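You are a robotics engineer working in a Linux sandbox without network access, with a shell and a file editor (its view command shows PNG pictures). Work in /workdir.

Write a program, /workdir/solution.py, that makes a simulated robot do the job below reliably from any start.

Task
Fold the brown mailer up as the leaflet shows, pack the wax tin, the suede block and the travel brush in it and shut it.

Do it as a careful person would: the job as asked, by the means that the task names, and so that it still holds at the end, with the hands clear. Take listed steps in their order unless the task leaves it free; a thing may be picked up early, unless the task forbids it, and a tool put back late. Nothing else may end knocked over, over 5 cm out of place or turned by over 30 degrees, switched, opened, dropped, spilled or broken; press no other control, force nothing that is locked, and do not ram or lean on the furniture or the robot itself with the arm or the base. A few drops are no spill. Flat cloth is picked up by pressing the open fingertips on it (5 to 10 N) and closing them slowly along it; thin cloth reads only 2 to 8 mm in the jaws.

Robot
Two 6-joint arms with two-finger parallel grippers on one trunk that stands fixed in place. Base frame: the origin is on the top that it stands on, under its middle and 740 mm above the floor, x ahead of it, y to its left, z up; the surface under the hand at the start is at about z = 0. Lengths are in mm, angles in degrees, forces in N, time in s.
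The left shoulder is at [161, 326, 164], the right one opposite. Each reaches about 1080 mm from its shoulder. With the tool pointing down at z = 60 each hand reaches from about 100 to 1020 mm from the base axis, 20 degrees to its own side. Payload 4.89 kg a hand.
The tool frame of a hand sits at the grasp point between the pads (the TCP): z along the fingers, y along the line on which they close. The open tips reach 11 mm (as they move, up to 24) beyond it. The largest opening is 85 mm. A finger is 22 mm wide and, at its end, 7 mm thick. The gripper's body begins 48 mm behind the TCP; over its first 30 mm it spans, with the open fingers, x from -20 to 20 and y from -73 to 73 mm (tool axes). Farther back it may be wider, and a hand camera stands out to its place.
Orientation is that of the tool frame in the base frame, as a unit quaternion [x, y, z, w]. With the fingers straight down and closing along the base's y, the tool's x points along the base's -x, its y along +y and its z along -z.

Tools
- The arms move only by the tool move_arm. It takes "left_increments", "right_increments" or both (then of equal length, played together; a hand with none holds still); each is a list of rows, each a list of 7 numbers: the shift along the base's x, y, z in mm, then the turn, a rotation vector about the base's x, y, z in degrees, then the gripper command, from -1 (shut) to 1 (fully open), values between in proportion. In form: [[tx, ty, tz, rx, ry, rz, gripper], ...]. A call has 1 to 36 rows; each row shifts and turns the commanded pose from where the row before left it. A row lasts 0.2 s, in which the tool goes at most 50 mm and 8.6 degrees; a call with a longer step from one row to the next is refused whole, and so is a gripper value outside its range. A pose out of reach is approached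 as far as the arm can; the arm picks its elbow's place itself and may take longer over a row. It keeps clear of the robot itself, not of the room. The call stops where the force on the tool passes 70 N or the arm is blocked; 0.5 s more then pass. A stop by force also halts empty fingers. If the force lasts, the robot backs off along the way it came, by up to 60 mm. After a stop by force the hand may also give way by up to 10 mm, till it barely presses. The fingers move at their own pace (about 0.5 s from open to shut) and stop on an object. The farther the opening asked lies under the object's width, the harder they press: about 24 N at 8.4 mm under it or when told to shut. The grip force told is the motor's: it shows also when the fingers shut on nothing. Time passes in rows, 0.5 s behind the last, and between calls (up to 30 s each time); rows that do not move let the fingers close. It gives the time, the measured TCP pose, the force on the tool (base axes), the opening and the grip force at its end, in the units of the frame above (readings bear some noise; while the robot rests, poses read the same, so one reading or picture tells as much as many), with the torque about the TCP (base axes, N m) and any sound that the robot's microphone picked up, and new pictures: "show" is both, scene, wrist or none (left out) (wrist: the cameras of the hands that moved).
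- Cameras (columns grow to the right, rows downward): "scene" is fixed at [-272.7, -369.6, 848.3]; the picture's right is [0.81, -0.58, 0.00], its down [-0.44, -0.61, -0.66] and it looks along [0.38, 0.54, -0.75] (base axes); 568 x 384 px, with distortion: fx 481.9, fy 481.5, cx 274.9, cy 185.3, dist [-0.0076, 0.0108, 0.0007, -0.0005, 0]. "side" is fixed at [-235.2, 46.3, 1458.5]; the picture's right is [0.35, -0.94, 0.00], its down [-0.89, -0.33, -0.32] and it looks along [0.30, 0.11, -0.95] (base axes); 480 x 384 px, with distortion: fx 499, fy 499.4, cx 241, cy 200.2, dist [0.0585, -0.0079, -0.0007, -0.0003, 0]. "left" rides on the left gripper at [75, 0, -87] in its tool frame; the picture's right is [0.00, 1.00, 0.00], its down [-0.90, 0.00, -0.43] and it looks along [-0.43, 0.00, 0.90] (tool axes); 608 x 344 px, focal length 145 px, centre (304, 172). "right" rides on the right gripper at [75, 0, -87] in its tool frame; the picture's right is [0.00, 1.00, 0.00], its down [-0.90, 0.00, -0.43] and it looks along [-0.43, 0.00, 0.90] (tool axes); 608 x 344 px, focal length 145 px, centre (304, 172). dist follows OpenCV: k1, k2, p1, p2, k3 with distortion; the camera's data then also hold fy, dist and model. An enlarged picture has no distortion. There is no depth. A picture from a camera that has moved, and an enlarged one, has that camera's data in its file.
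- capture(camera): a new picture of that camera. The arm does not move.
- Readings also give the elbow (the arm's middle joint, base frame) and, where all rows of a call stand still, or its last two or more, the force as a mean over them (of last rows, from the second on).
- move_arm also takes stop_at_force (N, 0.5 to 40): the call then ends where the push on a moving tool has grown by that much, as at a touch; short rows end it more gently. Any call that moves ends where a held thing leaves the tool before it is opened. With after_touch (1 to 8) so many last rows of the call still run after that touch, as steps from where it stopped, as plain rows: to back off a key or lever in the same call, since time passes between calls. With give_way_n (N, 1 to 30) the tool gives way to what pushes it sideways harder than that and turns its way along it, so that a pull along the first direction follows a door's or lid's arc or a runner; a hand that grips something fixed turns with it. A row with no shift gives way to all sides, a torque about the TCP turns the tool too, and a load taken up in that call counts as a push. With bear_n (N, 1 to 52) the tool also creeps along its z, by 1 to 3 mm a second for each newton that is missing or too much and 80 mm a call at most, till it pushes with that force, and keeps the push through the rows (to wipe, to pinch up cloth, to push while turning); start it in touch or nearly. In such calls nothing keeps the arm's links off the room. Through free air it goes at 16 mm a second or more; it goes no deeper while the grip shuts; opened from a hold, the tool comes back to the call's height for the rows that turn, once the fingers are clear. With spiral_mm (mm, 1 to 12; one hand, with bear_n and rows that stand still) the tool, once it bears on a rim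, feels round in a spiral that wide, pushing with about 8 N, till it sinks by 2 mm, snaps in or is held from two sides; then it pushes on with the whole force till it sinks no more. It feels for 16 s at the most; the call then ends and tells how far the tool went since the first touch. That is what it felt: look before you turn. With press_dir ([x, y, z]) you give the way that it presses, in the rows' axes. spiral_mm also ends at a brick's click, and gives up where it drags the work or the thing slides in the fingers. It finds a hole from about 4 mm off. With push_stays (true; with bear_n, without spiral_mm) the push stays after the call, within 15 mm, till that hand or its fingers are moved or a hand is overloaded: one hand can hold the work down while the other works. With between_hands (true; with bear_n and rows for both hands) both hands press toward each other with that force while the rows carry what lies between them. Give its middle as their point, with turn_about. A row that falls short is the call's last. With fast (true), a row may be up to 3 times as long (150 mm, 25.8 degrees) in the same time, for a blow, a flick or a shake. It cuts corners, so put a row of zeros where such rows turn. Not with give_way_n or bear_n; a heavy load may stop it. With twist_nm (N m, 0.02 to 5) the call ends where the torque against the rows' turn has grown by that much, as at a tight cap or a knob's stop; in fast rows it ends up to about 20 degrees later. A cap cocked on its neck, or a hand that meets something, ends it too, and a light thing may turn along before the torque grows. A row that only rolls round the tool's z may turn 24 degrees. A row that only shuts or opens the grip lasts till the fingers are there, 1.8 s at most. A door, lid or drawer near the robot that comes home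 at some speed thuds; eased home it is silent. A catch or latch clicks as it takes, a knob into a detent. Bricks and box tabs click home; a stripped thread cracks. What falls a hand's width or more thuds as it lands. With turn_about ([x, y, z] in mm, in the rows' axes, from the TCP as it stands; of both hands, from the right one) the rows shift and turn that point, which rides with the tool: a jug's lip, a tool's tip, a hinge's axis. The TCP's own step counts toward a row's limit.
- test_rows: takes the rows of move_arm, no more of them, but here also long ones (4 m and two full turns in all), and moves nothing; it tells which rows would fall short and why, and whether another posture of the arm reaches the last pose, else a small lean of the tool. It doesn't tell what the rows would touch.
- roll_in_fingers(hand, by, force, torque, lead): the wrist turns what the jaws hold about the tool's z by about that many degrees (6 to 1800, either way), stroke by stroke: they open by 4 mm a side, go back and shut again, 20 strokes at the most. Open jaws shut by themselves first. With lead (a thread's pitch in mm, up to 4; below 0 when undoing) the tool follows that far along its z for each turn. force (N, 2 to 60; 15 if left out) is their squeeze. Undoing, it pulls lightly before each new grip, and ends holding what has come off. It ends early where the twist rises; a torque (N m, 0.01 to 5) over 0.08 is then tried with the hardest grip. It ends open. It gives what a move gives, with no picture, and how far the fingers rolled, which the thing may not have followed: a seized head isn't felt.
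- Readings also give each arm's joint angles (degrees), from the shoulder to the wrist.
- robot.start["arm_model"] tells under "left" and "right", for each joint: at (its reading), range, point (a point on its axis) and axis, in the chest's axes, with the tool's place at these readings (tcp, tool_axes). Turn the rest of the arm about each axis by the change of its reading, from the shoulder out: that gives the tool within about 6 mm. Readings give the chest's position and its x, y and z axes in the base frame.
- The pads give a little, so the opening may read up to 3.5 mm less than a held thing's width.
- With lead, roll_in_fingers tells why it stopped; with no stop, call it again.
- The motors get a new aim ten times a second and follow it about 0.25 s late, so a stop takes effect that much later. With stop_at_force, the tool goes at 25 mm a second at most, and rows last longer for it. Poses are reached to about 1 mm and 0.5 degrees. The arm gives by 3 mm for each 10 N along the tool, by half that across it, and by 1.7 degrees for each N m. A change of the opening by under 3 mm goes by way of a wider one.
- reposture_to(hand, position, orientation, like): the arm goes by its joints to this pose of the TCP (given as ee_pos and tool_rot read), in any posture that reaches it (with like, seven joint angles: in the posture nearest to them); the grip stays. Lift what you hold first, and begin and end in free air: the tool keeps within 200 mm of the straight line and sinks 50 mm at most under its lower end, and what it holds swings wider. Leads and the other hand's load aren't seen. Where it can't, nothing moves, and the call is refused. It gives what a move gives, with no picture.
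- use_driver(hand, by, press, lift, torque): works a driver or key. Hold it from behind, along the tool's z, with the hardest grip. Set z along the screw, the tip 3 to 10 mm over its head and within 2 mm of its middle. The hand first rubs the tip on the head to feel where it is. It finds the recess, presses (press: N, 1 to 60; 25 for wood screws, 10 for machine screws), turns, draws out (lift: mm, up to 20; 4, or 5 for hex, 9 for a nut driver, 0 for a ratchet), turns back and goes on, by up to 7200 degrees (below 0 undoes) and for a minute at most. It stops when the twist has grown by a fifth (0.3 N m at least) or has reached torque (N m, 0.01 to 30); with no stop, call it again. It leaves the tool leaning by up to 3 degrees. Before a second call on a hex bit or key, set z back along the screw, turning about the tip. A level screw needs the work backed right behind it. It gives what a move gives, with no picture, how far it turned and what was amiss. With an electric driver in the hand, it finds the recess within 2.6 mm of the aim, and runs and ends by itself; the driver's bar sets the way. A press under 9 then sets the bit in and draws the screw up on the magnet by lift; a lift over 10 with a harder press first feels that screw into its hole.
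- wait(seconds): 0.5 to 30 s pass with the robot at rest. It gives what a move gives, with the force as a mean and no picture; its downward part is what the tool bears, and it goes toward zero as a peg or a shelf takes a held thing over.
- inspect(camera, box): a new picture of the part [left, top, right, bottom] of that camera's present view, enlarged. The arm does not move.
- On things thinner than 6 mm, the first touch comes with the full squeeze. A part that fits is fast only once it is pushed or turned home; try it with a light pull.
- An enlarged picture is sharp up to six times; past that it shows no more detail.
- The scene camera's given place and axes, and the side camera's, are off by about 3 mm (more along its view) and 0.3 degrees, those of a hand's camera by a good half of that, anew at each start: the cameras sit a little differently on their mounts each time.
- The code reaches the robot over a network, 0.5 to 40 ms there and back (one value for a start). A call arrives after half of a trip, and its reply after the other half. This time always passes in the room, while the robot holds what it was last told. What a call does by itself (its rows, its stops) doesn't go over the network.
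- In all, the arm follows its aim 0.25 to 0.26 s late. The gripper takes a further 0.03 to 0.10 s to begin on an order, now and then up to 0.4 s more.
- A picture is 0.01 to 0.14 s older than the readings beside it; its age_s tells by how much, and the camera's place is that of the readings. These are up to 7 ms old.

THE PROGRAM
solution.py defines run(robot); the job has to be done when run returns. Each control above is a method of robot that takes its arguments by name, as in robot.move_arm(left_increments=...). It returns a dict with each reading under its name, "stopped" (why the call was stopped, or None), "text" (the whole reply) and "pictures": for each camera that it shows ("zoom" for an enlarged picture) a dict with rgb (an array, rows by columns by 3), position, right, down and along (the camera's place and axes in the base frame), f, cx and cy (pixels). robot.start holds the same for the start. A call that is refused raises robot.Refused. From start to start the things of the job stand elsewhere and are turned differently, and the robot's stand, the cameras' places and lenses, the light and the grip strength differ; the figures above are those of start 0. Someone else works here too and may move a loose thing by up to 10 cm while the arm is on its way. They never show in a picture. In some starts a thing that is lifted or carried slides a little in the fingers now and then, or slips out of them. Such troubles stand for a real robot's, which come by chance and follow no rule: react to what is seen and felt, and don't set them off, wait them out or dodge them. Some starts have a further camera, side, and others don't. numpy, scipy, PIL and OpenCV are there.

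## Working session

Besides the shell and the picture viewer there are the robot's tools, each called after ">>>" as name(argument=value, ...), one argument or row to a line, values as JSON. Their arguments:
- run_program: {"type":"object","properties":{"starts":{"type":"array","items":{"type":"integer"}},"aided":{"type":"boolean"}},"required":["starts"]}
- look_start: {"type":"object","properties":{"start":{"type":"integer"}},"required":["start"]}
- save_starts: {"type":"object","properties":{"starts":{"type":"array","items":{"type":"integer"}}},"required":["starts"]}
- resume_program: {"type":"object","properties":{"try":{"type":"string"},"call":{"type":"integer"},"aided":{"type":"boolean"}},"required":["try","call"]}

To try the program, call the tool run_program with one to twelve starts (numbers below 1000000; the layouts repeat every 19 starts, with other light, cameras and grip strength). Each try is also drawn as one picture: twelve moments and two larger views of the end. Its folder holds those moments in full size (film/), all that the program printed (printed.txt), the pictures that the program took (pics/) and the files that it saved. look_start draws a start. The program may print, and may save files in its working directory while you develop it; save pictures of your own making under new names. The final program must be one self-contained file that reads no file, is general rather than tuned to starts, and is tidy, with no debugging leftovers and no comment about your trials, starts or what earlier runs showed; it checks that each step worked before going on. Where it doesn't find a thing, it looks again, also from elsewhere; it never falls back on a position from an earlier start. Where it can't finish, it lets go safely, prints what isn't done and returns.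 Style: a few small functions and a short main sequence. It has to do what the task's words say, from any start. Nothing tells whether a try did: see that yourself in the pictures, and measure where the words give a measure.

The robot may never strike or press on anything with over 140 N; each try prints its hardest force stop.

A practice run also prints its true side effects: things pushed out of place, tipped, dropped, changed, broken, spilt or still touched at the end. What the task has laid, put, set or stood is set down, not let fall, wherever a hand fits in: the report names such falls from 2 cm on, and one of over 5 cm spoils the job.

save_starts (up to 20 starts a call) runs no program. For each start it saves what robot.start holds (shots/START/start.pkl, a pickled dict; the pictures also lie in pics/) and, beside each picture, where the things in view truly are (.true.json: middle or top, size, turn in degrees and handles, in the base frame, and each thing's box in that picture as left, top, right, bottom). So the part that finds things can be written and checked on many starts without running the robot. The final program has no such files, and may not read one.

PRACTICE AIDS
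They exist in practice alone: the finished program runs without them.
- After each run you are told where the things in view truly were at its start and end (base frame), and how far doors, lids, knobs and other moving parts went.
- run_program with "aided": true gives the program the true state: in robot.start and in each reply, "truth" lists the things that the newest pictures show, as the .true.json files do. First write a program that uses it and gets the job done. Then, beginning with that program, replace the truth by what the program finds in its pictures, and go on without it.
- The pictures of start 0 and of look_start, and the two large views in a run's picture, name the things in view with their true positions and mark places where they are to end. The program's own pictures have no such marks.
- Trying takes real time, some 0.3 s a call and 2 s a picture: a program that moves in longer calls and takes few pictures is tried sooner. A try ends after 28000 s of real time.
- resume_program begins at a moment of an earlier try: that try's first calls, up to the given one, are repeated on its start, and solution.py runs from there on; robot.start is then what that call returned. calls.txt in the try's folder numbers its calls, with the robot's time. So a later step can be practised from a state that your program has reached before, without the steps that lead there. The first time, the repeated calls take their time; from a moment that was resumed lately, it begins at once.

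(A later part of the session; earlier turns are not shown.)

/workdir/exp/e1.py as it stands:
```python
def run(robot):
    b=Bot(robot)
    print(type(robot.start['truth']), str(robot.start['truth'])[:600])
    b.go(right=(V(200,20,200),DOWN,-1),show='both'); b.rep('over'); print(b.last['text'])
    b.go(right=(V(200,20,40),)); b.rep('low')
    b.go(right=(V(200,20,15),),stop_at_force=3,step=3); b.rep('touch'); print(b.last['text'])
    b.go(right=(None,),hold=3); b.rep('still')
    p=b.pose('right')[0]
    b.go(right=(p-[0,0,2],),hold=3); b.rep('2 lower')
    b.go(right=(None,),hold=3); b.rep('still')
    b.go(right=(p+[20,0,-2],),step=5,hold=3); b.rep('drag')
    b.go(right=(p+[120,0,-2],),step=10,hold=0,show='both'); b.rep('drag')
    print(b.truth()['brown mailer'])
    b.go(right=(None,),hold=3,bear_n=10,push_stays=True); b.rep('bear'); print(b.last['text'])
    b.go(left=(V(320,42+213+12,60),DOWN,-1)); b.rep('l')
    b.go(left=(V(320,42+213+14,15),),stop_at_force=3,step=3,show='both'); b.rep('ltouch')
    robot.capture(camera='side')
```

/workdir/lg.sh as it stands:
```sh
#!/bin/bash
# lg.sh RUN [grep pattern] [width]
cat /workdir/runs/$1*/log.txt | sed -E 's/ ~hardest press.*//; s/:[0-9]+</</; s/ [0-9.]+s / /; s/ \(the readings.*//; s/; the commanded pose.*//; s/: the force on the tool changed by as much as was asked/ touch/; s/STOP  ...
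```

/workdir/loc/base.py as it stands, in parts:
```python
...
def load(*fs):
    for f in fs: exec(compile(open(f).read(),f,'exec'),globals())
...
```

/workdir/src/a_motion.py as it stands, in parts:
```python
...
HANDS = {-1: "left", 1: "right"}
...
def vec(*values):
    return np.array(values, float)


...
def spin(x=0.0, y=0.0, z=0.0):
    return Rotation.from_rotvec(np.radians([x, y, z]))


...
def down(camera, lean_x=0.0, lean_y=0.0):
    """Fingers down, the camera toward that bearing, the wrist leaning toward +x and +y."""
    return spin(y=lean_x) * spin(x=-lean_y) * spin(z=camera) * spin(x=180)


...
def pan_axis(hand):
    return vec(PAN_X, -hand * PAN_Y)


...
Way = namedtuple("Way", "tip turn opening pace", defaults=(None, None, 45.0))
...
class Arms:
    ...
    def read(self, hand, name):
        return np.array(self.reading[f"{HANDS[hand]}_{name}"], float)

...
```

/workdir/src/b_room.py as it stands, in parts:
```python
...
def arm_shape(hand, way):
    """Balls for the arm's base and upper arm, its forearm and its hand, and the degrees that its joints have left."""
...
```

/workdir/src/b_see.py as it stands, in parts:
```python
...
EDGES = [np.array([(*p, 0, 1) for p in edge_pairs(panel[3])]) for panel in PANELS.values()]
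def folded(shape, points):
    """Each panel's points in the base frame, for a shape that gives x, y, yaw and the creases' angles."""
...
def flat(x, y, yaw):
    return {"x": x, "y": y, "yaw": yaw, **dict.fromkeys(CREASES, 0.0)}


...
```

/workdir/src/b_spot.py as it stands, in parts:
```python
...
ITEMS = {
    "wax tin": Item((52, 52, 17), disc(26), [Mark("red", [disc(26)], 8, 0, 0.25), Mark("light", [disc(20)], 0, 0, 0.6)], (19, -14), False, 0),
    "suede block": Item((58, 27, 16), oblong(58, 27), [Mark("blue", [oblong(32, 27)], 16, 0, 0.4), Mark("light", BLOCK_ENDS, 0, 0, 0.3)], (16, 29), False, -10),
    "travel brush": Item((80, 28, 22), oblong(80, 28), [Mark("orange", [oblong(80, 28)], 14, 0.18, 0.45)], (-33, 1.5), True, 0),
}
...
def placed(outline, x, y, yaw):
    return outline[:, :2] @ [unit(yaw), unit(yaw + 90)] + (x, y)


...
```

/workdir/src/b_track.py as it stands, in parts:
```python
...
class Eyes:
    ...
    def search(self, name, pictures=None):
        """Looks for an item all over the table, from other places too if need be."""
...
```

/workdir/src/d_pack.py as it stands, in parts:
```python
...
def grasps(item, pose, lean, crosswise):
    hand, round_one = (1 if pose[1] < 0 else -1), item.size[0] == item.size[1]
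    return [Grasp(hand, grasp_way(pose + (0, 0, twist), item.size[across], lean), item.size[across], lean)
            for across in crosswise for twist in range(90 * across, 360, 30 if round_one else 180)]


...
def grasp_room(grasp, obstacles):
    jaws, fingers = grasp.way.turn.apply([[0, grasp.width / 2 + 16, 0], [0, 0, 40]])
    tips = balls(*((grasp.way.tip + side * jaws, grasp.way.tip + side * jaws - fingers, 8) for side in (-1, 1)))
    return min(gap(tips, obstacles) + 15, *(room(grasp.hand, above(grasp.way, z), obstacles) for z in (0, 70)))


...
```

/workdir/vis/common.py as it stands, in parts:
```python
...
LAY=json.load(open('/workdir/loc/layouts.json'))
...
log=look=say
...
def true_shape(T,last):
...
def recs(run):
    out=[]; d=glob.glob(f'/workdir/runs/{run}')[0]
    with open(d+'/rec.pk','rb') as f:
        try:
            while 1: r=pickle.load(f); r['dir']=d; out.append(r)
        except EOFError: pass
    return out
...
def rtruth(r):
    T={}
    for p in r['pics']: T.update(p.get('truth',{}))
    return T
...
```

```bash
cd /workdir; ls runs/036_start18 | head; grep -n '' runs/036_start18/calls.txt | sed -n '119,121p;229,231p' | cut -c1-400; grep -h 'passed its limit' runs/03[3-6]*/log.txt | grep -v FAILED | sed -E 's/:[0-9]+</</' | cut -c1-330; grep 'left the tool' runs/03[4-6]*/log.txt | sed -E 's/:[0-9]+</</; s/log.txt//; s/runs.//' | cut -c1-200
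```

```text
calls.txt
film
film.png
log.txt
pics
printed.txt
rec.pk
solution.py
119:119 229.4 s move_arm
120:120 230.5 s move_arm
121:121 231.6 s move_arm
229:229 389.0 s move_arm
230:230 390.1 s move_arm
231:231 391.2 s move_arm
455   c237 pick<handle R[14 50 19] e[-1. 0.1 -32.4] rF[0 0 3] o45.4 STOP stopped in row 6 (right hand): the force on the tool passed its limit at 70 N (the readings are from after the stop); the commanded pose is now the measured one
157   c77 fold_back_wall<fold lF[0 0 4] R[30 147 156] e[-0.1 138.7 -29.5] o6.4 STOP stopped in row 12 (left hand): the force on the tool passed its limit at 70 N (the readings are from after the stop); the commanded pose is now the measured one
355   c213 grab_raised_tuck<fetch_blank R[28 243 103] e[-1.8 1.5 38.5] o70.4 STOP stopped in row 30 (right hand): the force on the tool passed its limit at 70 N (the readings are from after the stop); the commanded pose is now the measured one ~hardest press of base, trunk or arm so far: 79 N
84   c44 catch_edge<lift_flap lF[2 0 5] R[-30 -126 0] STOP stopped in row 3 (right hand): the force on the tool passed its limit at 70 N (the readings are from after the stop); the commanded pose is now the measured one
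323   c177 roll_side<fold_side L[-81 30 20] e[48.5 29.8 -110.2] o20.4 rF[-1 1 3] STOP stopped in row 3 (right hand): the force on the tool passed its limit at 70 N (the readings are from after the stop); the commanded pose is now the measured one
229   c119 right_walls<fold R[58 -57 41] e[-0.4 23.2 -48.9] STOP stopped in row 20 (left hand): the force on the tool passed its limit at 70 N (the readings are from after the stop); the commanded pose is now the measured one
389   c229 roll_side<fold_side L[-85 33 18] e[45.2 32.9 -111.9] o20.1 STOP stopped in row 3 (right hand): the force on the tool passed its limit at 70 N (the readings are from after the stop); the commanded pose is now the measured one
323   c177 roll_side<fold_side L[-84 29 19] e[46.2 29.4 -111.2] o19.8 STOP stopped in row 3 (right hand): the force on the tool passed its limit at 70 N (the readings are from after the stop); the commanded pose is now the measured one
034_start3/:39   c14 set_down<handle L[-200 106 81] e[36.6 -49.8 -4.7] o16.8 STOP stopped in row 2 (left hand): the held thing left the tool; the commanded pose is now the measured one
034_start36/:398   c235 set_down<handle L[-86 -142 129] e[-83.2 -121.2 -1.3] o48.1 STOP stopped in row 18 (left hand): the held thing left the tool; the commanded pose is now the measured one ~heard: 
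034_start7/:61   c25 pick<handle L[-217 -100 60] e[-7.4 -1.6 -6.5] o48.1 STOP stopped in row 1 (left hand): the held thing left the tool; the commanded pose is now the measured one
034_start8/:314   c189 fold_back_wall<fold lF[0 0 4] R[30 213 29] e[-0.2 204.2 -156.7] rF[0 -4 2] STOP stopped in row 12 (right hand): the held thing left the tool; the commanded pose is now the measu
035_start0/:400   c220 set_down<handle R[239 58 130] e[219.7 72. 46.8] o42.4 STOP stopped in row 7 (right hand): the held thing left the tool; the commanded pose is now the measured one
035_start11/:24   c12 set_down<handle L[208 187 80] e[-223.4 203.3 -5.4] o18.6 STOP stopped in row 4 (left hand): the held thing left the tool; the commanded pose is now the measured one
035_start12/:337   c173 roll_side<fold_side lF[0 0 3] R[83 29 18] e[-0.4 -0.3 7.1] o7.1 STOP stopped in row 3 (right hand): the held thing left the tool; the commanded pose is now the measured one
035_start12/:386   c209 roll_side<fold_side L[-83 29 18] e[0.5 -0. 7.1] o6.3 rF[0 1 2] STOP stopped in row 3 (left hand): the held thing left the tool; the commanded pose is now the measured one
035_start12/:436   c234 pick<handle R[183 30 53] e[-1.8 -0.4 -9.8] o42.0 STOP stopped in row 1 (right hand): the held thing left the tool; the commanded pose is now the measured one
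035_start7/:355   c175 roll_side<fold_side lF[2 1 2] R[82 30 17] e[-1.5 0.8 6. ] o6.2 STOP stopped in row 3 (right hand): the held thing left the tool; the commanded pose is now the measured one
036_start2/:344   c189 roll_side<fold_side L[-83 29 23] e[0.4 0.2 11.8] o6.2 rF[1 0 4] STOP stopped in row 3 (left hand): the held thing left the tool; the commanded pose is now the measured one
036_start2/:420   c223 set_down<handle L[-132 47 130] e[-148. 18.1 44.8] o48.3 STOP stopped in row 13 (left hand): the held thing left the tool; the commanded pose is now the measured one ~heard: thud
036_start5/:395   c219 roll_side<fold_side L[-82 28 23] e[1.1 -0.7 11.7] o6.6 rF[-1 0 3] STOP stopped in row 3 (left hand): the held thing left the tool; the commanded pose is now the measured one
```

```bash
cd /workdir; ./lg.sh 036_start18 '.' 200 | awk '($1>262 && $1<342)' | grep -v 'catch_edge\|bear<\|let_go'| cut -c1-150; ./lg.sh 036_start18 'LOOK|SEE|STOP|SEARCH' 200 | awk '($1>400 && $1<560)'
```

```text
264   c133 right_walls<fold lF[-4 -1 24] R[160 79 215]
264 SEE fold<fold_tray p134 [249 -17 -86] 249/250 err[-1.2 -0.1  0.1] front=88(88) back=81(81) lid=-33(-34)
266   c136 lift_side<fold_side L[-43 2 81] e[-0.5 2.1 -3.8] R[159 78 215]
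269   c137 lift_side<fold_side L[125 -9 84] e[2.8 -1.3 -1. ] R[230 22 85]
270   c138 press<lift_side L[122 -7 7]
272   c139 press<lift_side L[123 -8 4] e[1. -0. 9.8] lF[-4 1 23]
273   c141 lift_flap<lift_side lF[-6 -1 29] R[229 20 47]
273 SEE lift_flap<lift_side p142 [249 -16 -86] 65/66 err[-1.2 -0.7  0.2] Ri=-2(-0)
281   c148 lift_flap<lift_side lF[-6 -1 31] R[228 23 48]
281 SEE lift_flap<lift_side p149 [248 -17 -86] 61/61 err[-0.7 -0.7  0.5] Ri=21(22)
285   c151 roll_side<fold_side lF[-7 -1 31] R[231 27 85]
286   c152 hold_floor<roll_side L[125 -10 84] e[2.3 -2.3 -0.7] R[231 27 84]
288   c153 hold_floor<roll_side L[-59 -2 82] e[0.7 -2.1 -2.6]
288   c154 press<hold_floor L[-43 -4 6] e[-1.2 -3.9 -2.4]
290   c155 press<hold_floor L[-40 2 4] e[1.8 1.7 7.9] lF[-6 -6 23]
291   c156 roll_side<fold_side lF[-5 -6 23] R[229 26 7]
297   c157 roll_side<fold_side lF[-4 -1 21] R[84 26 28] e[0.8 -3.4 4.5] rF[5 -6 8] o6.4
298   c158 roll_side<fold_side lF[-4 -1 22] R[84 27 16] e[0.7 -1.9 5.5] rF[2 -3 15] o6.5
299   c159 push_till_click<roll_side lF[-3 -1 21] R[84 27 15] e[0.7 -2. 9.5] rF[5 -4 21] o6.5
300   c160 push_till_click<roll_side lF[-4 -1 21] R[84 26 14] e[0.5 -2.6 11.5] rF[7 -7 35] o6.8
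300   c161 push_till_click<roll_side lF[-3 0 21] R[84 26 14] e[0.5 -2.9 13.4] rF[5 -5 43] o6.8
301   c162 push_till_click<roll_side lF[-3 -1 21] R[84 26 13] e[0.3 -3.3 14.7] rF[7 -1 52] o6.8
302   c163 push_till_click<roll_side lF[-4 -2 22] R[84 26 12] e[0.4 -3.4 16.7] rF[4 0 54] o6.8
302   c164 push_till_click<roll_side lF[-3 -1 22] R[84 25 12] e[0.5 -3.5 18.8] rF[7 1 58] o6.8
305   c165 roll_side<fold_side lF[-3 -1 22] R[127 -3 134] e[-2.9 -2.7 3.8] o20.2
305 SEE fold_side<fold p166 [251 -16 -85] 226/265 err[-1.  -0.6 -0.1] Rw=49 Rr=81(41) Ri=89(69)
305 SEE fold<fold_tray p168 [251 -16 -85] 230/275 err[-1.1 -0.4 -0.1] Rw=50 Rr=84(41) Ri=92(69)
316   c173 overview<fold L[-169 86 218] e[0.8 1.8 2.6] R[150 55 214]
316 SEE fold<fold_tray p174 [252 -16 -85] 423/543 err[-0.2  0.  -0.1] Rw=50(50) Rr=74(41) Ri=94(69)
319   c176 roll_side<fold_side R[234 28 85]
320   c177 hold_floor<roll_side L[-168 86 218] e[0.9 1.8 2.6] R[234 29 86]
322   c178 hold_floor<roll_side L[-57 4 87] e[2.6 4.2 1.8]
323   c179 press<hold_floor L[-40 5 9] e[2. 4.6 0.5]
325   c180 press<hold_floor L[-41 -1 4] e[0.7 -1. 7.9] lF[-2 1 20]
326   c181 roll_side<fold_side lF[-2 -1 21] R[230 27 7]
332   c182 roll_side<fold_side lF[-4 1 21] R[83 26 29] e[-0.2 -3.3 4.5] rF[2 -6 6] o6.3
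333   c183 roll_side<fold_side lF[-5 3 20] R[83 28 17] e[-0.3 -0.8 5.5] rF[4 -2 11] o6.3
334   c184 push_till_click<roll_side lF[-4 2 20] R[83 28 16] e[-0.1 -1.1 9.5] rF[2 0 24] o6.4
335   c185 push_till_click<roll_side lF[-5 3 22] R[83 28 15] e[-0.3 -1.3 11.6] rF[3 -3 32] o6.4
335   c186 push_till_click<roll_side lF[-5 2 22] R[83 27 14] e[-0.3 -1.6 13.4] rF[4 -2 38] o6.4
336   c187 push_till_click<roll_side lF[-5 2 21] R[83 27 13] e[0. -2. 15.1] rF[4 1 43] o6.4
337   c188 push_till_click<roll_side lF[-4 3 22] R[83 27 13] e[0. -2.1 17.2] rF[3 -4 49] o6.4
338   c189 push_till_click<roll_side lF[-5 2 22] R[83 27 12] e[-0. -2.3 19.3] rF[6 -2 57] o6.4
340   c190 roll_side<fold_side lF[-4 2 22] R[130 -2 130] o20.0
340 SEE fold_side<fold p191 [252 -16 -84] 238/244 err[-0.6 -0.9  0.1] Rw=89 Rr=85(76) Ri=94(103)
409 LOOK relocate<pick p240 wax tin [ 218.5 -304.     0. ] sc[1.03, 0.94] err[4.5 3.  0. ] z9
427   c246 lower<set_down R[188 26 7] e[0.6 0.4 8.6] o51.5 STOP row 19 (right hand) touch
429 SEE set_down<handle p248 [254 -17 -84] 323/410 err[ 0.1  0.1 -0.4]
429 LOOK relocate<set_down p248 wax tin [ 298.5 -197.9    0. ] sc[0.98, 0.89] err[ 2.5 -1.9  0. ] z9
434 LOOK relocate<pick p251 wax tin [ 296.  -196.9    0. ] sc[1.07, 1.0] err[ 0.  -0.9  0. ] z9
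447   c256 lower<set_down R[19 -14 5] e[0.4 -0.2 9. ] o51.9 STOP row 19 (right hand) touch
449 SEE set_down<handle p258 [254 -20 -84] 354/378 err[-0.  -0.5 -0.2]
449 LOOK relocate<set_down p258 wax tin [241.3 -39.3   0. ] sc[0.7, 0.72] err[1.3 0.7 0. ] z11
458 LOOK relocate<pick p262 suede block [221.5 366.  124.5] sc[0.83, 0.92] err[ 1.5 -1.   0.5] z8
472   c267 lower<set_down L[-256 55 6] e[0.3 1.2 5.7] o26.9 STOP row 19 (left hand) touch
475 SEE set_down<handle p269 [254 -19 -84] 238/270 err[-0.9 -0.6  0. ]
475 LOOK relocate<set_down p269 suede block [281.4 239.6  44.5] sc[0.88, 1.01] err[-0.6 -1.4 -0.5] z8
481 LOOK relocate<pick p272 suede block [282.9 240.6  44.5] sc[0.93, 1.12] err[ 0.9 -0.4 -0.5] z8
497   c277 lower<set_down L[16 31 7] e[-0.4 1.6 9. ] o58.3 STOP row 19 (left hand) touch
500 SEE set_down<handle p279 [254 -22 -84] 389/410 err[-1.  -0.4 -0.3]
500 LOOK relocate<set_down p279 suede block [287.4 -32.1  94. ] sc[0.87, 0.97] err[ 0.4  0.9 -3. ] z10
509 LOOK relocate<pick p283 travel brush [ 340.3 -301.9   90. ] sc[0.63, 0.77] err[ 0.3 -3.9  0. ] z11
524   c288 lower<set_down R[-34 2 9] e[-1. 0.6 13.2] o28.3 STOP row 18 (right hand) touch
526 SEE set_down<handle p290 [252 -13 -84] 381/410 err[-0.5 -0.7  0. ]
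526 LOOK relocate<set_down p290 travel brush [256.3  15.5   8.5] sc[0.63, 0.65] err[-1.7 -0.5  0.5] z13
531 SEE pack<run p294 [253 -13 -84] 446/459 err[-0.3 -0.4  0.1] back=83 lid=-35(-35)
556 SEE fold<close_box p304 [252 -13 -85] 470/506 err[-0.4 -0.4 -0.4] back=84 lid=-6(-6) tuck=39(39) Rwg=94(93)
```

```bash
cd /workdir; for r in runs/035* runs/036*; do b=$(basename $r); echo "$b $(./lg.sh $b 'fold_back_wall<fold .* o[0-9]\.|close_on<.* o[0-9]\.' 200 | sed -E 's/^[0-9]+ +c[0-9]+ [a-z_<]+ //; s/lF\[[^]]*\] //' | tail -6 | head -4 | tr '\n' '|' | cut -c1-230)"; done
```

```text
035_start0 R[30 219 23] o2.4|R[30 8 184] rF[0 2 -4] o2.4|R[29 211 78] rF[0 -8 -3] o2.4|R[30 20 151] e[-0.3 -1.2 3.4] rF[2 1 5] o2.4|
035_start11 R[29 220 23] o2.0|R[31 8 186] rF[5 1 -5] o2.0|R[30 212 79] o2.0|R[32 22 150] e[1.5 0.1 2.8] rF[8 1 5] o2.0|
035_start12 R[29 219 23] o1.9|R[30 10 184] rF[-2 1 -6] o1.9|R[30 213 77] rF[-1 -5 -2] o1.9|R[31 23 150] rF[4 0 6] o1.9|
035_start15 R[31 220 24] o2.1|R[32 8 183] e[1.7 -0.8 -2.3] rF[12 2 -4] o2.2|R[30 214 77] o1.8|R[32 21 148] rF[10 2 6] o1.8|
035_start36 R[31 220 24] o1.9|R[32 9 184] rF[5 3 -5] o1.9|R[31 214 80] o1.9|R[33 21 148] e[2.9 -0.6 1. ] rF[6 1 6] o1.9|
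035_start7 R[30 219 23] o1.9|R[30 8 185] rF[1 1 -5] o1.9|R[28 212 79] rF[0 -4 -3] o1.9|R[30 22 152] e[-0.2 0.4 4.5] rF[1 0 5] o1.9|
035_start8 R[30 219 23] rF[1 3 -1] o2.1|R[31 9 186] rF[1 1 -5] o2.1|R[31 211 78] rF[1 -7 -2] o2.1|R[32 23 151] e[1.6 1.6 4. ] rF[8 0 5] o2.1|
035_start9 R[30 219 23] rF[2 -1 2] o1.8|R[31 11 184] rF[0 2 -4] o1.8|R[29 213 78] rF[0 -10 -5] o1.8|R[30 24 150] e[0.4 2.2 2.5] rF[5 1 7] o1.8|
036_start14 R[30 221 24] rF[-1 3 0] o2.4|R[30 8 186] rF[-3 1 -3] o2.4|R[30 212 79] rF[0 -5 -1] o2.4|R[31 21 151] e[0.5 -0.1 3.5] rF[1 1 6] o2.4|
036_start16 
036_start18 R[30 220 23] o2.2|R[30 8 185] rF[3 1 -5] o2.2|R[31 212 77] rF[-3 -2 0] o2.2|R[31 21 153] e[0.9 -0.2 5.7] rF[4 0 5] o2.2|
036_start2 R[30 220 23] o1.8|R[30 10 185] rF[1 2 -4] o1.8|R[30 212 79] rF[0 -4 -2] o1.8|R[30 22 151] e[-0. 0.8 3.8] rF[5 1 6] o1.8|
036_start36 R[29 220 25] rF[-3 1 0] o2.1|R[32 9 184] rF[6 3 -4] o2.1|R[30 214 78] rF[3 2 1] o2.1|R[32 22 149] rF[8 1 6] o2.1|
036_start5 R[29 220 23] rF[2 0 2] o2.0|R[31 8 184] rF[4 1 -5] o2.0|R[30 212 77] rF[0 -9 -3] o2.0|R[32 23 151] e[1.5 1.8 3.9] rF[7 1 5] o2.0|
036_start8 R[30 220 24] rF[1 3 1] o1.8|R[31 9 185] rF[0 2 -4] o1.8|R[31 212 78] rF[0 -7 -3] o1.8|R[31 21 151] e[1.2 -0.5 3.9] rF[4 1 5] o1.8|
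036_start9 R[32 219 22] rF[-1 3 0] o1.8|R[31 9 187] rF[-3 0 0] o1.8|R[31 218 79] e[1.2 4.5 1.2] rF[-3 8 3] o3.1|R[32 22 147] rF[3 1 2] o1.7|
```

```bash
cd /workdir; ./lg.sh 036_start9 '.' 190 | awk '$1>80 && $1<103'; grep -h "truly, parts" -r runs/036_start9 2>/dev/null | head -1; cat vis/common.py | sed -n 20,60p; cat vis/v3.py
```

```text
85   c31 grab_flap<fetch_blank R[141 217 89]
89   c32 grab_flap<fetch_blank R[32 276 61]
89 SEE grab_flap<fetch_blank p33 [154 -21 300] 158/160 err[-0.3  0.3 -0.4]
90   c35 press<grab_flap L[24 129 9]
92   c36 press<grab_flap L[27 126 2] e[1. -0.9 8.4] lF[-7 2 20]
93   c37 bear<press L[27 126 2] e[1. -0.8 12.1] lF[-10 1 32]
94   c38 lift_flap<grab_flap lF[-9 1 32] R[31 277 43]
94 SEE lift_flap<grab_flap p39 [153 -21 300] 120/121 err[-0.6 -0.2 -0.5] tuck=-4(0)
95   c41 catch_edge<lift_flap lF[-9 1 32] R[30 277 4]
96   c42 catch_edge<lift_flap lF[-9 0 32] R[29 278 0] rF[1 -2 7]
98   c43 catch_edge<lift_flap lF[-9 1 32] R[29 273 0] e[-0.5 4.9 3. ] rF[1 3 7]
101   c44 catch_edge<lift_flap lF[-9 2 32] R[29 248 47] e[-0.6 4.7 2.4] rF[2 7 6]
102   c45 lift_flap<grab_flap lF[-9 1 33] R[28 280 40] e[-1.9 2.3 -2. ]
102 SEE lift_flap<grab_flap p46 [153 -21 300] 106/107 err[-0.7 -0.1 -0.4] tuck=22(25)
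    if ys: s['yaw']=np.mean(ys)
    for n,t in P.items():
        if PANELS[n][0]=='floor': cs.append(np.array(t['pivot'][:2])-spin(z=s['yaw']).apply([*PANELS[n][1],0])[:2])
    if 'brown mailer' in T: cs.append(T['brown mailer']['centre'][:2])
    if cs: s['x'],s['y']=np.mean(cs,0)
    return s
def draw(p,shape,col=(255,255,0)):
    im=p['rgb'].copy(); m=silhouette(p,folded(shape,CORNERS)); im[cv2.morphologyEx(m,cv2.MORPH_GRADIENT,np.ones((2,2),np.uint8))>0]=col; return im
def tile(ims,n=3,f='/workdir/v.png'):
    ims=list(ims)
    while len(ims)%n: ims.append(ims[0]*0)
    cv2.imwrite(f,np.vstack([np.hstack(ims[i:i+n]) for i in range(0,len(ims),n)])[...,::-1])
def pics_of(d): return [tinted({**d['pics'][c],'hand':h}) for h,c in HANDS.items() if c in d['pics']]
CAMD={(h,i):(2 if i<3 else .2) for h in HANDS for i in range(6)}
def true_mount(run,ks=range(0,15)):
    s=flat(240,-10,-90); data=[]
    for i,f in enumerate(sorted(glob.glob(f'/workdir/runs/{run}/k*.pk'))):
        d=pickle.load(open(f,'rb')); s=true_shape(d['truth'],s)
        if i in ks and d['tag']!='item': data.append((s,pics_of(d)))
    m=dict.fromkeys(CAMD,0.)
    for near in(4,2,1.5,1):
        E=[];J=[]
        for s,ps in data:
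            pts=np.vstack(folded(s,EDGES)); sh=[{**s,**m},*({**s,**m,k:m[k]+.1} for k in m)]
            for p in ps: e,j=edge_errors(p,sh,[pts]*13,10); E.append(e); J.append(j*10)
        e=np.concatenate(E); J=np.vstack(J); w=J.T/(1+(e/near)**2)**2/16; sp=vec(*CAMD.values())
        st=np.linalg.solve(w@J+np.diag(sp**-2),w@e-vec(*m.values())/sp**2); m={k:m[k]+x for k,x in zip(m,st)}
    return m
def recs(run):
    out=[]; d=glob.glob(f'/workdir/runs/{run}')[0]
    with open(d+'/rec.pk','rb') as f:
        try:
            while 1: r=pickle.load(f); r['dir']=d; out.append(r)
        except EOFError: pass
    return out
def rpics(r): return [tinted({**p,'rgb':cv2.imread(f"{r['dir']}/pics/{p['n']:03d}_{p['cam']}.png")[...,::-1].copy()}) for p in r['pics']]
def rtruth(r):
    T={}
    for p in r['pics']: T.update(p.get('truth',{}))
    return T
def rec(run,n,kind=None): return next(r for r in recs(run) if r['pics'][0]['n']==n and kind in(None,r['kind']))
from common import *
ims=[]
for a in sys.argv[1:]:
    run,n=a.split(':'); r=rec(run.replace('_','_start'),int(n),'follow'); ts=true_shape(rtruth(r),r['seen'])
    for p in rpics(r):
        im=draw(p,ts,(0,255,0)); im=draw({**p,'rgb':im},r['seen'],(255,0,255)); ims.append(im)
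tile(ims,2)
```

```bash
cd /workdir; ls; ls exp src_old | tr '\n' ' '; ls runs | tr '\n' ' '; grep -il 'drag\|slide' exp/* *.md 2>/dev/null
```

```text
__pycache__
b.sh
ed.py
exp
geo.py
lg.sh
loc
pics
rect.py
runs
s2.pk
shots
sm.py
solution.py
src
src_old
start0
v
v.png
vis
exp: dbg.py e1.py e2.py e3.py e4.py e5.py e6.py e7.py e8.py e9.py f1.py f2.py f3.py f4.py g1.py g2.py g3.py g4.py g5.py h1.py h2.py h3.py lib.py s1.py  src_old: a_motion.py b_room.py b_see.py b_spot.py c_fold.py d_pack.py dbg_old.py.txt e_close.py 002_start11 003_start10 004_start10 005_start10 006_start10 007_start10 008_start10 009_start0 009_start11 009_start14 009_start15 009_start16 009_start8 010_start13 011_start10 012_start10 013_start10 014_start10 015_start10 016_start10 017_start10 018_start10 019_start10 020_start10 021_start10 022_start10 023_start10 024_start10 025_start10 026_start10 027_start10 028_start10 029_start10 029_start17 029_start18 029_start6 030_start18 031_start19 031_start20 031_start27 031_start30 031_start31 031_start32 031_start33 031_start35 032_start25 032_start26 032_start36 032_start37 033_start14 033_start3 033_start7 033_start8 034_start14 034_start17 034_start3 034_start36 034_start7 034_start8 035_start0 035_start11 035_start12 035_start15 035_start36 035_start7 035_start8 035_start9 036_start14 036_start16 036_start18 036_start2 036_start36 036_start5 036_start8 036_start9 exp/e1.py
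exp/e2.py
exp/f1.py
exp/h2.py
```

```bash
cd /workdir; grep -i -B1 -A6 'drag\|slide' exp/e1.py exp/e2.py | cut -c1-220 | head -50; cat runs/003_start10/printed.txt | head -30 | cut -c1-200
```

```text
exp/e1.py-    b.go(right=(None,),hold=3); b.rep('still')
exp/e1.py:    b.go(right=(p+[20,0,-2],),step=5,hold=3); b.rep('drag')
exp/e1.py:    b.go(right=(p+[120,0,-2],),step=10,hold=0,show='both'); b.rep('drag')
exp/e1.py-    print(b.truth()['brown mailer'])
exp/e1.py-    b.go(right=(None,),hold=3,bear_n=10,push_stays=True); b.rep('bear'); print(b.last['text'])
exp/e1.py-    b.go(left=(V(320,42+213+12,60),DOWN,-1)); b.rep('l')
exp/e1.py-    b.go(left=(V(320,42+213+14,15),),stop_at_force=3,step=3,show='both'); b.rep('ltouch')
exp/e1.py-    robot.capture(camera='side')
--
exp/e2.py-        b.go(right=(b.cmd['right'][0]*[1,1,0]+[0,0,p[2]-dz],),hold=2); b.rep('press')
exp/e2.py:        b.go(right=(b.cmd['right'][0]+[0,dy,0],),step=5); b.rep('drag'); print(mailer(b))
exp/e2.py-    b.go(right=(p+[0,0,20],None,1),hold=3)
exp/e2.py-    b.go(right=(p+[0,0,-30],None,1),stop_at_force=3,step=3); b.rep('touch open')
exp/e2.py-    p=b.pose('right')[0]
exp/e2.py-    for dz,dy in((2,15),(5,-15)):
exp/e2.py-        b.go(right=(b.cmd['right'][0]*[1,1,0]+[0,0,p[2]-dz],),hold=2); b.rep('press')
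exp/e2.py:        b.go(right=(b.cmd['right'][0]+[0,dy,0],),step=5); b.rep('drag'); print(mailer(b))
exp/e2.py:    b.go(right=(b.cmd['right'][0]+[20,0,0],),step=5); b.rep('drag'); print(mailer(b))
exp/e2.py:    b.go(right=(b.cmd['right'][0]+[20,0,0],),step=20); b.rep('drag'); print(mailer(b))
<class 'list'> [{'name': 'brown mailer', 'centre': [200.0, 42.0, 1.0], 'size': [171.0, 97.0, 2.0], 'yaw': -90.0, 'tilt': 0, 'foot_top_z': [0.0, 2.0]}, {'name': 'wax tin', 'centre': [120.0, -162.0, 9.0
over t=2.5 | l [574.7 297.3 244.3] e[-0.1  0.   0. ] er[0. 0. 0.] F[0.7 0.3 0.5] o85.5 | r [201.   20.3 200.7] e[1.  0.3 0.7] er[-0.1  0.  -0.2] F[ 0.2 -1.   0.4] o0.4
time: 2.5
left_ee_pos: [574.7, 297.3, 244.3]
left_tool_rot: [0.0, 1.0, 0.0, 0.0]
left_ft_force: [0.7, 0.3, 0.5]
left_wrist_torque: [0.0, 0.01, 0.0]
left_opening: 85.5
left_finger_force: 0.0
left_joint angles: [-1.3, 4.5, 0.0, 100.5, 105.0, 90.0, -1.3]
left_elbow: [92.5, 414.8, 588.2]
right_ee_pos: [201.0, 20.3, 200.7]
right_tool_rot: [0.002, 1.0, -0.001, 0.0]
right_ft_force: [0.2, -1.0, 0.4]
right_wrist_torque: [0.01, -0.03, -0.05]
right_opening: 0.4
right_finger_force: 35.1
right_joint angles: [55.5, -2.8, 0.0, 114.6, 111.7, 90.1, 55.7]
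right_elbow: [41.7, -432.5, 589.5]
right joints allow a turn about the tool's z of: [120.0, -230.0]
chest position: [0.1, -0.1, 164.0]
chest axes: [[1.0, 0.0, 0.0], [0.0, 1.0, 0.0], [0.0, 0.0, 1.0]]
low t=3.9 | l [574.7 297.2 244.3] e[-0.1 -0.1  0. ] er[0. 0. 0.] F[-0.7  0.3 -0.2] o85.5 | r [202.7  19.9  38.8] e[ 2.7 -0.1 -1.2] er[-0.2  0.1 -0.2] F[0.  0.  0.2] o0.4
touch t=5.9 | l [574.8 297.3 244.3] e[0. 0. 0.] er[0. 0. 0.] F[-0.4  0.4  0.4] o85.5 | r [200.8  19.7  26. ] e[0. 0. 0.] er[0. 0. 0.] F[-0.4 -0.4  0.2] o0.4 STOP stopped in row 7 (right hand): the for
time: 5.9
left_ee_pos: [574.8, 297.3, 244.3]
left_tool_rot: [0.0, 1.0, 0.0, 0.0]
left_ft_force: [-0.4, 0.4, 0.4]
left_wrist_torque: [-0.04, -0.01, 0.01]
left_opening: 85.5
```

```bash
cd /workdir; grep -E -A1 '^(drag|press)' runs/004_start10/printed.txt | sed -E 's/\| l [^|]*//' | cut -c1-160 | head -40; cat exp/h2.py | head -40 | cut -c1-200
```

```text
press t=7.6 | r [175.2  41.7  25.9] e[ 0.2 -0.7  0.9] er[0.1 0.1 0. ] F[-1.1 -0.5  3. ] o0.1
drag t=8.9 | r [175.   61.8  25.9] e[ 0.  -0.6  0.9] er[-0.1  0.  -0. ] F[-1.  -1.3  5.5] o0.1
([200.0, 46.0, 1.0], -90.0)
press t=10.1 | r [175.1  61.8  25.8] e[ 0.1 -0.6  1.8] er[0. 0. 0.] F[-0.2 -1.5  5.3] o0.1
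drag t=11.5 | r [175.4  42.5  26. ] e[0.4 0.1 2. ] er[0.2 0.1 0. ] F[-1.6  1.9  6. ] o0.1
([201.0, 37.0, 1.0], -90.0)
press t=12.6 | r [175.4  42.5  25.8] e[0.4 0.1 3.8] er[0.2 0.1 0. ] F[-0.9  0.6 11.3] o0.1
drag t=14.0 | r [175.5  61.4  25.6] e[ 0.5 -1.   3.6] er[-0.2  0.  -0. ] F[ 1.3 -3.7 12.8] o0.1
([202.0, 49.0, 1.0], -90.0)
press t=15.2 | r [175.6  61.4  25.3] e[ 0.6 -1.   6.3] er[0. 0. 0.] F[-1.5 -4.1 20.9] o0.1
drag t=16.5 | r [175.8  45.5  25.4] e[0.8 3.1 6.4] er[ 0.8 -0.   0. ] F[ 0.2  6.6 17.5] o0.1
([203.0, 40.0, 1.0], -90.0)
--
press t=22.2 | r [174.9  42.6  12.4] e[0.  0.1 1.8] er[-0.  -0.1 -0.1] F[-0.8 -1.   5. ] o85.6
drag t=23.4 | r [175.7  57.1  12.7] e[ 0.8 -0.4  2.1] er[-0.2 -0.1 -0.1] F[ 1.5 -1.2  3.3] o85.6
([203.0, 46.0, 1.0], -90.0)
press t=24.5 | r [175.7  57.2  12.4] e[ 0.8 -0.3  4.8] er[-0.2  0.  -0.1] F[-1.2 -2.8 10.7] o85.6
drag t=25.7 | r [175.3  43.6  12.1] e[0.4 1.1 4.5] er[ 0.6 -0.1 -0. ] F[-0.6  3.2  8.7] o85.8
([203.0, 39.0, 1.0], -90.0)
drag t=27.0 | r [194.8  42.4  10.9] e[-0.1 -0.1  3.3] er[ 0.1 -0.1  0.1] F[-3.2  0.6  8.2] o86.6
([221.0, 39.0, 1.0], -90.0)
drag t=27.8 | r [214.8  41.9  10.4] e[-0.1 -0.6  2.8] er[ 0.2 -0.   0.1] F[-3.4 -0.8  7.1] o87.2
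([236.0, 39.0, 1.0], -90.0)
def pose_of(A,name):
    t=truth(A,('scene','side'))
    if name not in t: t=truth(A,('left','right'))
    if name in t: LAST[name]=t[name]
    t=LAST[name]; return vec(*t['centre'][:2],t['yaw'])
LAST={}
def tray(A):
    come_in(A)
    A.go(-1,*route(A,-1,Way(vec(15,135,60),down(180,-10,-25),0),250)); A.go(1,*route(A,1,Way(vec(30,279,60),down(90),0),250))
    grab_tuck(A)
    A.set_frame(240,-10,-90); A.move({1:[chain(0,0,58,pace=20)],-1:[Way(vec(-62,-30,50),down(-90,-15,-15))]}); look(A,'dragged')
    fold_back_wall(A); look(A,'back'); fold_front_wall(A)
    A.go(-1,Way(vec(-45,15,85)))
    hold_floor(A,-1); fold_ear(A,1,-1); fold_ear(A,1,1)
    hold_floor(A,1); A.go(-1,Way(vec(-60,0,85))); fold_ear(A,-1,1); fold_ear(A,-1,-1)
    hold_floor(A,-1); A.go(1,Way(vec(50,0,85))); look(A,'ears'); right_walls(A)
    roll_side(A,1); roll_side(A,-1)
    A.move({h:[Way(vec(70*h,0,85)),Way(vec(130*h,0,160),down(-90))] for h in HANDS}); look(A,'TRAY')
def pack(A):
    OB=balls(((200,-70,30),(300,-70,30),45),((200,50,30),(300,50,30),45),((370,-110,150),(370,90,150),45))
    for name,it in ITEMS.items():
        p=pose_of(A,name); hand=1 if p[1]<0 else -1; stand_by(A,-hand)
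        g=grasps(it,hand,p,[it.lean],OB,[it.across])[0]; log(name,p,round(g.room))
        if g.room<10:
            g=grasps(it,hand,p,[0,-20,20,-32,32,-42,42],OB)[0]; log('stage',round(g.room),g.lean,g.width,pick(A,g))
            s=grasps(ITEMS['wax tin'],hand,(260,-hand*200,0),[g.lean],OB)[0]
            set_down(A,hand,A.from_base(s.way),g.width)
            p=pose_of(A,name); g=grasps(it,hand,p,[it.lean],OB,[it.across])[0]; log(name,p,round(g.room))
        log(pick(A,g))
        set_down(A,hand,Way(vec(*it.place,g.way.tip[2]+CARD),down(-90,0,it.lean)),g.width); T=truth(A,[HANDS[hand]])
        keep(A,'item')
        if name in T: log(A.axes.inv().apply(np.array(T[name]['centre'])-A.origin),T[name]['yaw'])
    A.go(1,*route(A,1,Way(vec(150,0,160),down(-90),0),200)); A.go(-1,*route(A,-1,Way(vec(-110,-20,160),down(-90),0),200))
def wings(A):
    look(A,'PACKED'); grip_side(A,-1); fold_wing(A,1); leave_side(A,-1)
    A.go(1,Way(vec(130,-30,130),down(-90))); look(A,'s'); grip_side(A,1); fold_wing(A,-1); look(A,'WINGS')
def shut(A):
    swing_lid(A); look(A,'l'); back_up(A); look(A,'b'); crease_tuck(A); look(A,'h'); tuck_in(A); keep(A,'in',T=truth(A)); press_lid(A); look(A,'p'); square_up(A)
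    A.robot.wait(seconds=30); look(A,'done')
def run(robot):
```

```bash
cd /workdir/vis; cat > far.py <<'E'
from common import *
SB={h:np.vstack(arm_shape(h,Way(vec(340,-h*250,280),down(180),0))[:3]) for h in HANDS}
for k in range(19):
    L=LAY[str(k)]; o=''
    for n,key in zip(ITEMS,('tin','block','brush')):
        p=vec(*L[key]); it=ITEMS[n]; near=1 if p[1]<0 else -1
        if np.linalg.norm(p[:2]-pan_axis(near))>200: continue
        res={}
        for h in (near,-near):
            res[h]=max((round(grasp_room(g._replace(hand=h),SB[-h])),-abs(lean),lean) for lean in (0,-20,20,-32,32,-42,42) for g in grasps(it,p,lean,{it.across,True}))
        o+=f" {key}{p.astype(int)} d{np.linalg.norm(p[:2]-pan_axis(near)):.0f} near{res[near][::2]} far{res[-near][::2]}"
    if o: print(k,o)
E
python3 far.py
```

```text
1  tin[  81 -286 -180] d136 near(29, -42) far(13, -42) block[ 24 269 140] d155 near(43, 42) far(-17, -42)
2  tin[  40 -263  -80] d158 near(44, 42) far(-24, -42)
3  tin[  69 -250  -54] d170 near(43, -32) far(7, -42)
6  block[  61  273 -143] d147 near(18, 42) far(-17, -42) brush[  38 -258  -72] d163 near(39, -32) far(-34, -32)
7  block[ 83 279   0] d143 near(32, -42) far(15, -42)
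8  tin[ 194 -340   -7] d156 near(42, 42) far(26, 42)
9  block[160 335 -14] d131 near(13, -42) far(10, 0) brush[ 172 -293   63] d169 near(54, 42) far(42, 42)
10  block[181 374 127] d129 near(15, 42) far(27, 42)
11  tin[122 287 106] d147 near(32, -42) far(26, -42) block[ 248 -439   70] d189 near(59, 42) far(21, 42)
14  tin[ 117  281 -142] d150 near(34, 42) far(29, -42) block[ 189 -296   42] d179 near(57, 42) far(21, 42) brush[212 389  12] d155 near(18, 42) far(-7, 20)
16  block[ 179 -364  -18] d132 near(8, 42) far(23, 42) brush[118 247 -10] d182 near(3, -20) far(23, -42)
17  tin[ 170 -331 -122] d141 near(32, -42) far(37, 42)
18  tin[ 214 -307  135] d191 near(63, 42) far(60, 42) block[220 367 -56] d169 near(52, 42) far(18, 42)
```

```bash
cd /workdir/vis; cat > far.py <<'E'
from common import *
SB={h:np.vstack(arm_shape(h,Way(vec(340,-h*250,280),down(180),0))[:3]) for h in HANDS}
for k in range(19):
    L=LAY[str(k)]; o=''
    l=L['leaf'] or {2:(455,335,-79),13:(465,385,-86),17:(470,350,-90)}.get(k); leaf=[(*placed(np.array([[u,-96+z*.45]]),*l)[0],z,4) for u in range(-210,211,30) for z in range(5,266,26)] if l else [(2000,0,0,1)]
    box=[(*p,3) for p in np.vstack(folded({**flat(245,-12,-88),'back':82,'lid':-36,'tuck':38,'front':89,**{f'{s} {q}':90 for s in('left','right') for q in('wall','rim','inner','front ear','back ear')}},EDGES))[::4] if p[2]>8]
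    for n,key in zip(ITEMS,('tin','block','brush')):
        p=vec(*L[key]); it=ITEMS[n]; near=1 if p[1]<0 else -1
        if np.linalg.norm(p[:2]-pan_axis(near))>190 or key=='tin': continue
        ob=np.vstack([leaf,box]); f=lambda leans,skews:max((round(grasp_room(g,ob)),-abs(lean),lean,sk) for lean in leans for sk in skews for g in grasps(it,p+(0,0,sk),lean,{it.across,True}))
        A=(0,-20,20,-32,32,-42,42); o+=f" {key}{p.astype(int)} {f(A,[0])[::2]} lean50 {f(A+(50,-50),[0])[::2]} skew {f(A,[0,-15,15])} both {f(A+(50,-50),[0,-15,15])}"
    if o: print(k,o)
E
python3 far.py
```

```text
1  block[ 24 269 140] (43, 42) lean50 (52, 50) skew (43, -42, 42, 0) both (52, -50, 50, 0)
6  block[  61  273 -143] (18, 42) lean50 (30, 50) skew (29, -42, 42, 15) both (42, -50, 50, 15) brush[  38 -258  -72] (39, -32) lean50 (39, -32) skew (45, -42, 42, 15) both (45, -42, 42, 15)
7  block[ 83 279   0] (32, -42) lean50 (46, 50) skew (32, -42, -42, 0) both (46, -50, 50, 0)
9  block[160 335 -14] (13, -42) lean50 (13, -42) skew (22, -42, -42, -15) both (24, -50, 50, -15) brush[ 172 -293   63] (54, 42) lean50 (54, 42) skew (57, -42, 42, 15) both (57, -42, 42, 15)
10  block[181 374 127] (15, 42) lean50 (29, 50) skew (21, -42, -42, 15) both (34, -50, 50, 15)
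11  block[ 248 -439   70] (59, 42) lean50 (59, 42) skew (63, -42, 42, 15) both (63, -42, 42, 15)
14  block[ 189 -296   42] (57, 42) lean50 (57, 42) skew (63, -42, 42, 15) both (63, -42, 42, 15) brush[212 389  12] (18, 42) lean50 (39, 50) skew (29, -42, 42, -15) both (50, -50, 50, -15)
16  block[ 179 -364  -18] (8, 42) lean50 (21, 50) skew (17, -42, 42, -15) both (31, -50, 50, -15) brush[118 247 -10] (3, -20) lean50 (15, 50) skew (19, -42, 42, -15) both (39, -50, 50, -15)
18  block[220 367 -56] (52, 42) lean50 (52, 42) skew (52, -42, 42, 0) both (52, -42, 42, 0)
```

```bash
cd /workdir; grep -l 'leant' runs/0[23]*/log.txt; ls shots/16/pics; python3 - <<'E'
import json,glob,cv2,numpy as np
for k in (11,14,15,16):
  for f in glob.glob(f'shots/{k}/pics/*.true.json'):
    T=json.load(open(f)); T=T.get('things',T) if isinstance(T,dict) else T
    for t in T:
        if 'leaflet' in t['name']: print(k,f[-20:],t.get('centre'),t.get('yaw'))
ims=[cv2.resize(cv2.imread(f),(500,350)) for f in sorted(glob.glob('shots/16/pics/*scene.png')+glob.glob('shots/16/pics/*side.png'))]
ims.append(cv2.resize(cv2.imread(sorted(glob.glob('runs/036_start16/film/*'))[4]),(500,350)))
cv2.imwrite('v.png',np.hstack(ims))
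E
for s in 2 5 8 14 18 36; do ./lg.sh 036_start$s 'shut_lid<fold.*R\[' 200 | tail -3 | head -2 | sed -E 's/^[0-9]+ +c[0-9]+ [a-z_<]+ //' | tr '\n' '|'; echo; done
```

```text
runs/034_start8/log.txt
runs/036_start16/log.txt
000_left.json
000_left.png
000_left.true.json
000_right.json
000_right.png
000_right.true.json
000_scene.json
000_scene.png
000_scene.true.json
000_side.json
000_side.png
000_side.true.json
R[25 -9 69]|R[26 21 110]|
R[24 -7 67] e[-1.3 2.6 -0.7]|R[25 22 109]|
R[23 -9 68]|R[23 20 110]|
R[25 -9 68]|R[26 21 110]|
R[27 -9 73] e[1.8 0.7 5.4] rF[-1 5 19]|R[28 19 110]|
R[26 -10 68]|R[27 19 110]|
```

View /workdir/v.png

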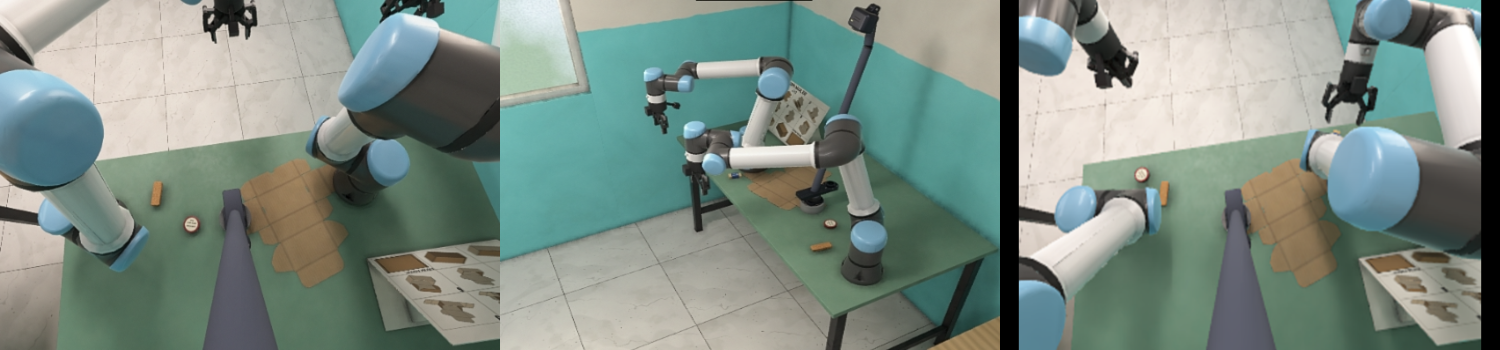

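```bash
cd /workdir/vis; cat > pk.py <<'E'
from common import *
for pat in sys.argv[1:]:
  for d in sorted(glob.glob('/workdir/runs/'+pat)):
    R=recs(d.split('/')[-1]); o=''; last=None; I={}; started=False
    for r in R:
        if r['kind']!='follow': continue
        T=rtruth(r); ts=true_shape(T,r['seen'])
        if abs(ts['left wall'])<60: continue
        loc=lambda c:spin(z=-ts['yaw']).apply([c[0]-ts['x'],c[1]-ts['y'],0])[:2]
        if ('set_down' in r['who'] or 'pack' in r['who']) and last:
            now={n:loc(T[n].get('centre') or T[n]['top']) for n in ITEMS if n in T}; now={n:p for n,p in now.items() if abs(p[0])<80 and abs(p[1])<50}
            if len(now)>len(I) or 'pack' in r['who']: o+=f" | box{-loc((last['x'],last['y'])).round().astype(int)} "+' '.join(f"{n.split()[1][:2]}{p.round().astype(int)}" for n,p in now.items() if n not in I or np.abs(p-I[n]).max()>2); I.update(now)
        last=ts
    print(d.split('/')[-1],re.sub(r'\[ +','[',re.sub(' +',' ',o)))
E
python3 pk.py '035*' '036*'; cd ..; ./lg.sh 034_start8 'leant' 250
```

```text
035_start0  | box[0 0] ti[19 -14] | box[0 0] bl[16 29] | box[5 8] ti[15 -13] bl[15 33] br[-36 -9] | box[0 0] ti[23 -14] br[-33 2]
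035_start11  | box[0 0] ti[18 -10] | box[0 0] ti[18 -13] bl[15 28] | box[0 0] bl[13 29] br[-35 3] | box[0 0] ti[33 -18] br[-30 3]
035_start12  | box[0 0] ti[21 -13] | box[0 0] ti[17 -12] bl[18 30] | box[0 0] bl[15 32] br[-30 6] | box[0 0] ti[33 -15] br[-28 4]
035_start15  | box[0 0] ti[19 -13] | box[0 0] bl[18 26] | box[0 0] bl[16 29] br[-35 4] | box[0 0] ti[33 -15] br[-29 3]
035_start36  | box[0 0] ti[19 -15] | box[0 0] bl[14 32] | box[0 0] bl[16 29] br[-35 2] | box[0 0] ti[33 -18] br[-26 2]
035_start7  | box[0 0] ti[19 -16] | box[0 0] bl[15 30] | box[0 0] bl[15 28] br[-33 2] | box[0 0] ti[31 -16] br[-30 1]
035_start8  | box[0 0] ti[19 -14] | box[0 0] ti[16 -15] bl[17 31] | box[0 0] bl[14 30] br[-34 3] | box[0 0] ti[33 -20] bl[17 32] br[-26 3]
035_start9  | box[1 0] ti[24 -9]
036_start14  | box[0 0] ti[16 -10] | box[2 0] bl[14 30] | box[-9 -1] ti[33 -14] br[-29 8] | box[0 0] 
036_start16 
036_start18  | box[4 0] ti[18 -17] | box[2 0] bl[14 31] | box[-9 -1] ti[30 -22] br[-29 8] | box[0 0] 
036_start2  | box[4 -1] ti[19 -16] | box[2 0] bl[18 30] | box[-7 0] ti[31 -19] br[-29 2] | box[0 0] 
036_start36  | box[0 0] ti[16 -12] | box[0 0] bl[15 32] | box[-8 0] ti[35 -15] br[-28 -3] | box[0 0] 
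036_start5  | box[1 -1] ti[16 -15] | box[0 -1] ti[18 -14] bl[16 33] | box[-7 -1] ti[32 -17] br[-29 3] | box[0 0] 
036_start8  | box[2 -1] ti[17 -13] | box[4 -1] bl[14 28] | box[-8 -1] ti[37 -17] bl[16 29] br[-26 2] | box[0 0] 
036_start9 
319   c194 let_go<fold R[30 213 132] ~the right forearm leant on something, up to 31 N
325   c197 stand_by<pick L[-209 197 280] e[2.6 -1.6 -0.1] ~the right forearm leant on something, up to 80 N
365   c221 close_on<grab_raised_tuck R[29 207 22] e[-1.2 -3.8 4.8] rF[0 -7 16] o5.8 ~the right wrist leant on something, up to 7 N
367   c222 let_go<fetch_blank R[29 208 28] e[-1. -3.3 10. ] o23.7 ~the right wrist leant on something, up to 5 N
369   c224 let_go<fetch_blank L[-210 197 280] ~the right wrist leant on something, up to 4 N
404   c259 let_go<fold L[-10 -25 45] ~the right forearm leant on something, up to 68 N
405   c260 let_go<fold R[51 170 35] o20.0 ~the right forearm leant on something, up to 44 N
407   c262 let_go<fold L[-11 -27 131] ~the right forearm leant on something, up to 7 N
```

```bash
cd /workdir/vis; cat > sl.py <<'E'
from common import *
for pat in sys.argv[1:]:
  for d in sorted(glob.glob('/workdir/runs/'+pat)):
    L=open(d+'/log.txt').read(); o=''
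    for r in recs(d.split('/')[-1]):
        if r['kind']!='close': continue
        m=re.search(rf"LOOK (\S+) p{r['pics'][0]['n']} ",L); T=rtruth(r).get(r['name']); who=m.group(1).split('<')[-1]
        c=T and (T.get('centre') or T['top']); c=c if c is not None else r['got']
        if c is None: o+=f" {r['name'].split()[1][:2]}:{who}:lost"; continue
        e=np.array(c[:2])-r['near'][:2]
        if np.linalg.norm(e)>(6 if who=='set_down' else 16): o+=f" {r['name'].split()[1][:2]}:{who}@{r['t']:.0f}{e.round().astype(int)}"+(f"tilt{T['tilt']}" if T and T.get('tilt',0)>3 else '')
    print(d.split('/')[-1],re.sub(r'\[ +','[',re.sub(' +',' ',o)))
E
python3 sl.py '03[4-6]*'
```

```text
034_start14 
034_start17 
034_start3 
034_start36  br:set_down@460[2 -10]
034_start7 
034_start8 
035_start0  bl:pick@470[-46 -314]
035_start11 
035_start12  bl:pick@59[132 272] br:set_down@89[7 1] br:set_down@544[4 -5]
035_start15 
035_start36  br:set_down@423[1 -8]
035_start7  ti:pick@418[26 61]
035_start8  br:set_down@612[3 -8]
035_start9 
036_start14  ti:set_down@437[-6 -7] bl:pick@476[23 92] br:set_down@566[-5 -3] br:set_down@587[8 -3]
036_start16  bl:pick@67[40 -59] br:set_down@114[26 27]
036_start18  br:set_down@526[8 -4]
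036_start2 
036_start36  br:set_down@422[-3 -6]
036_start5  ti:set_down@30[-5 -9] bl:set_down@53[-3 9] br:set_down@82[-3 -8]
036_start8  br:set_down@463[2 -6]
036_start9 
```

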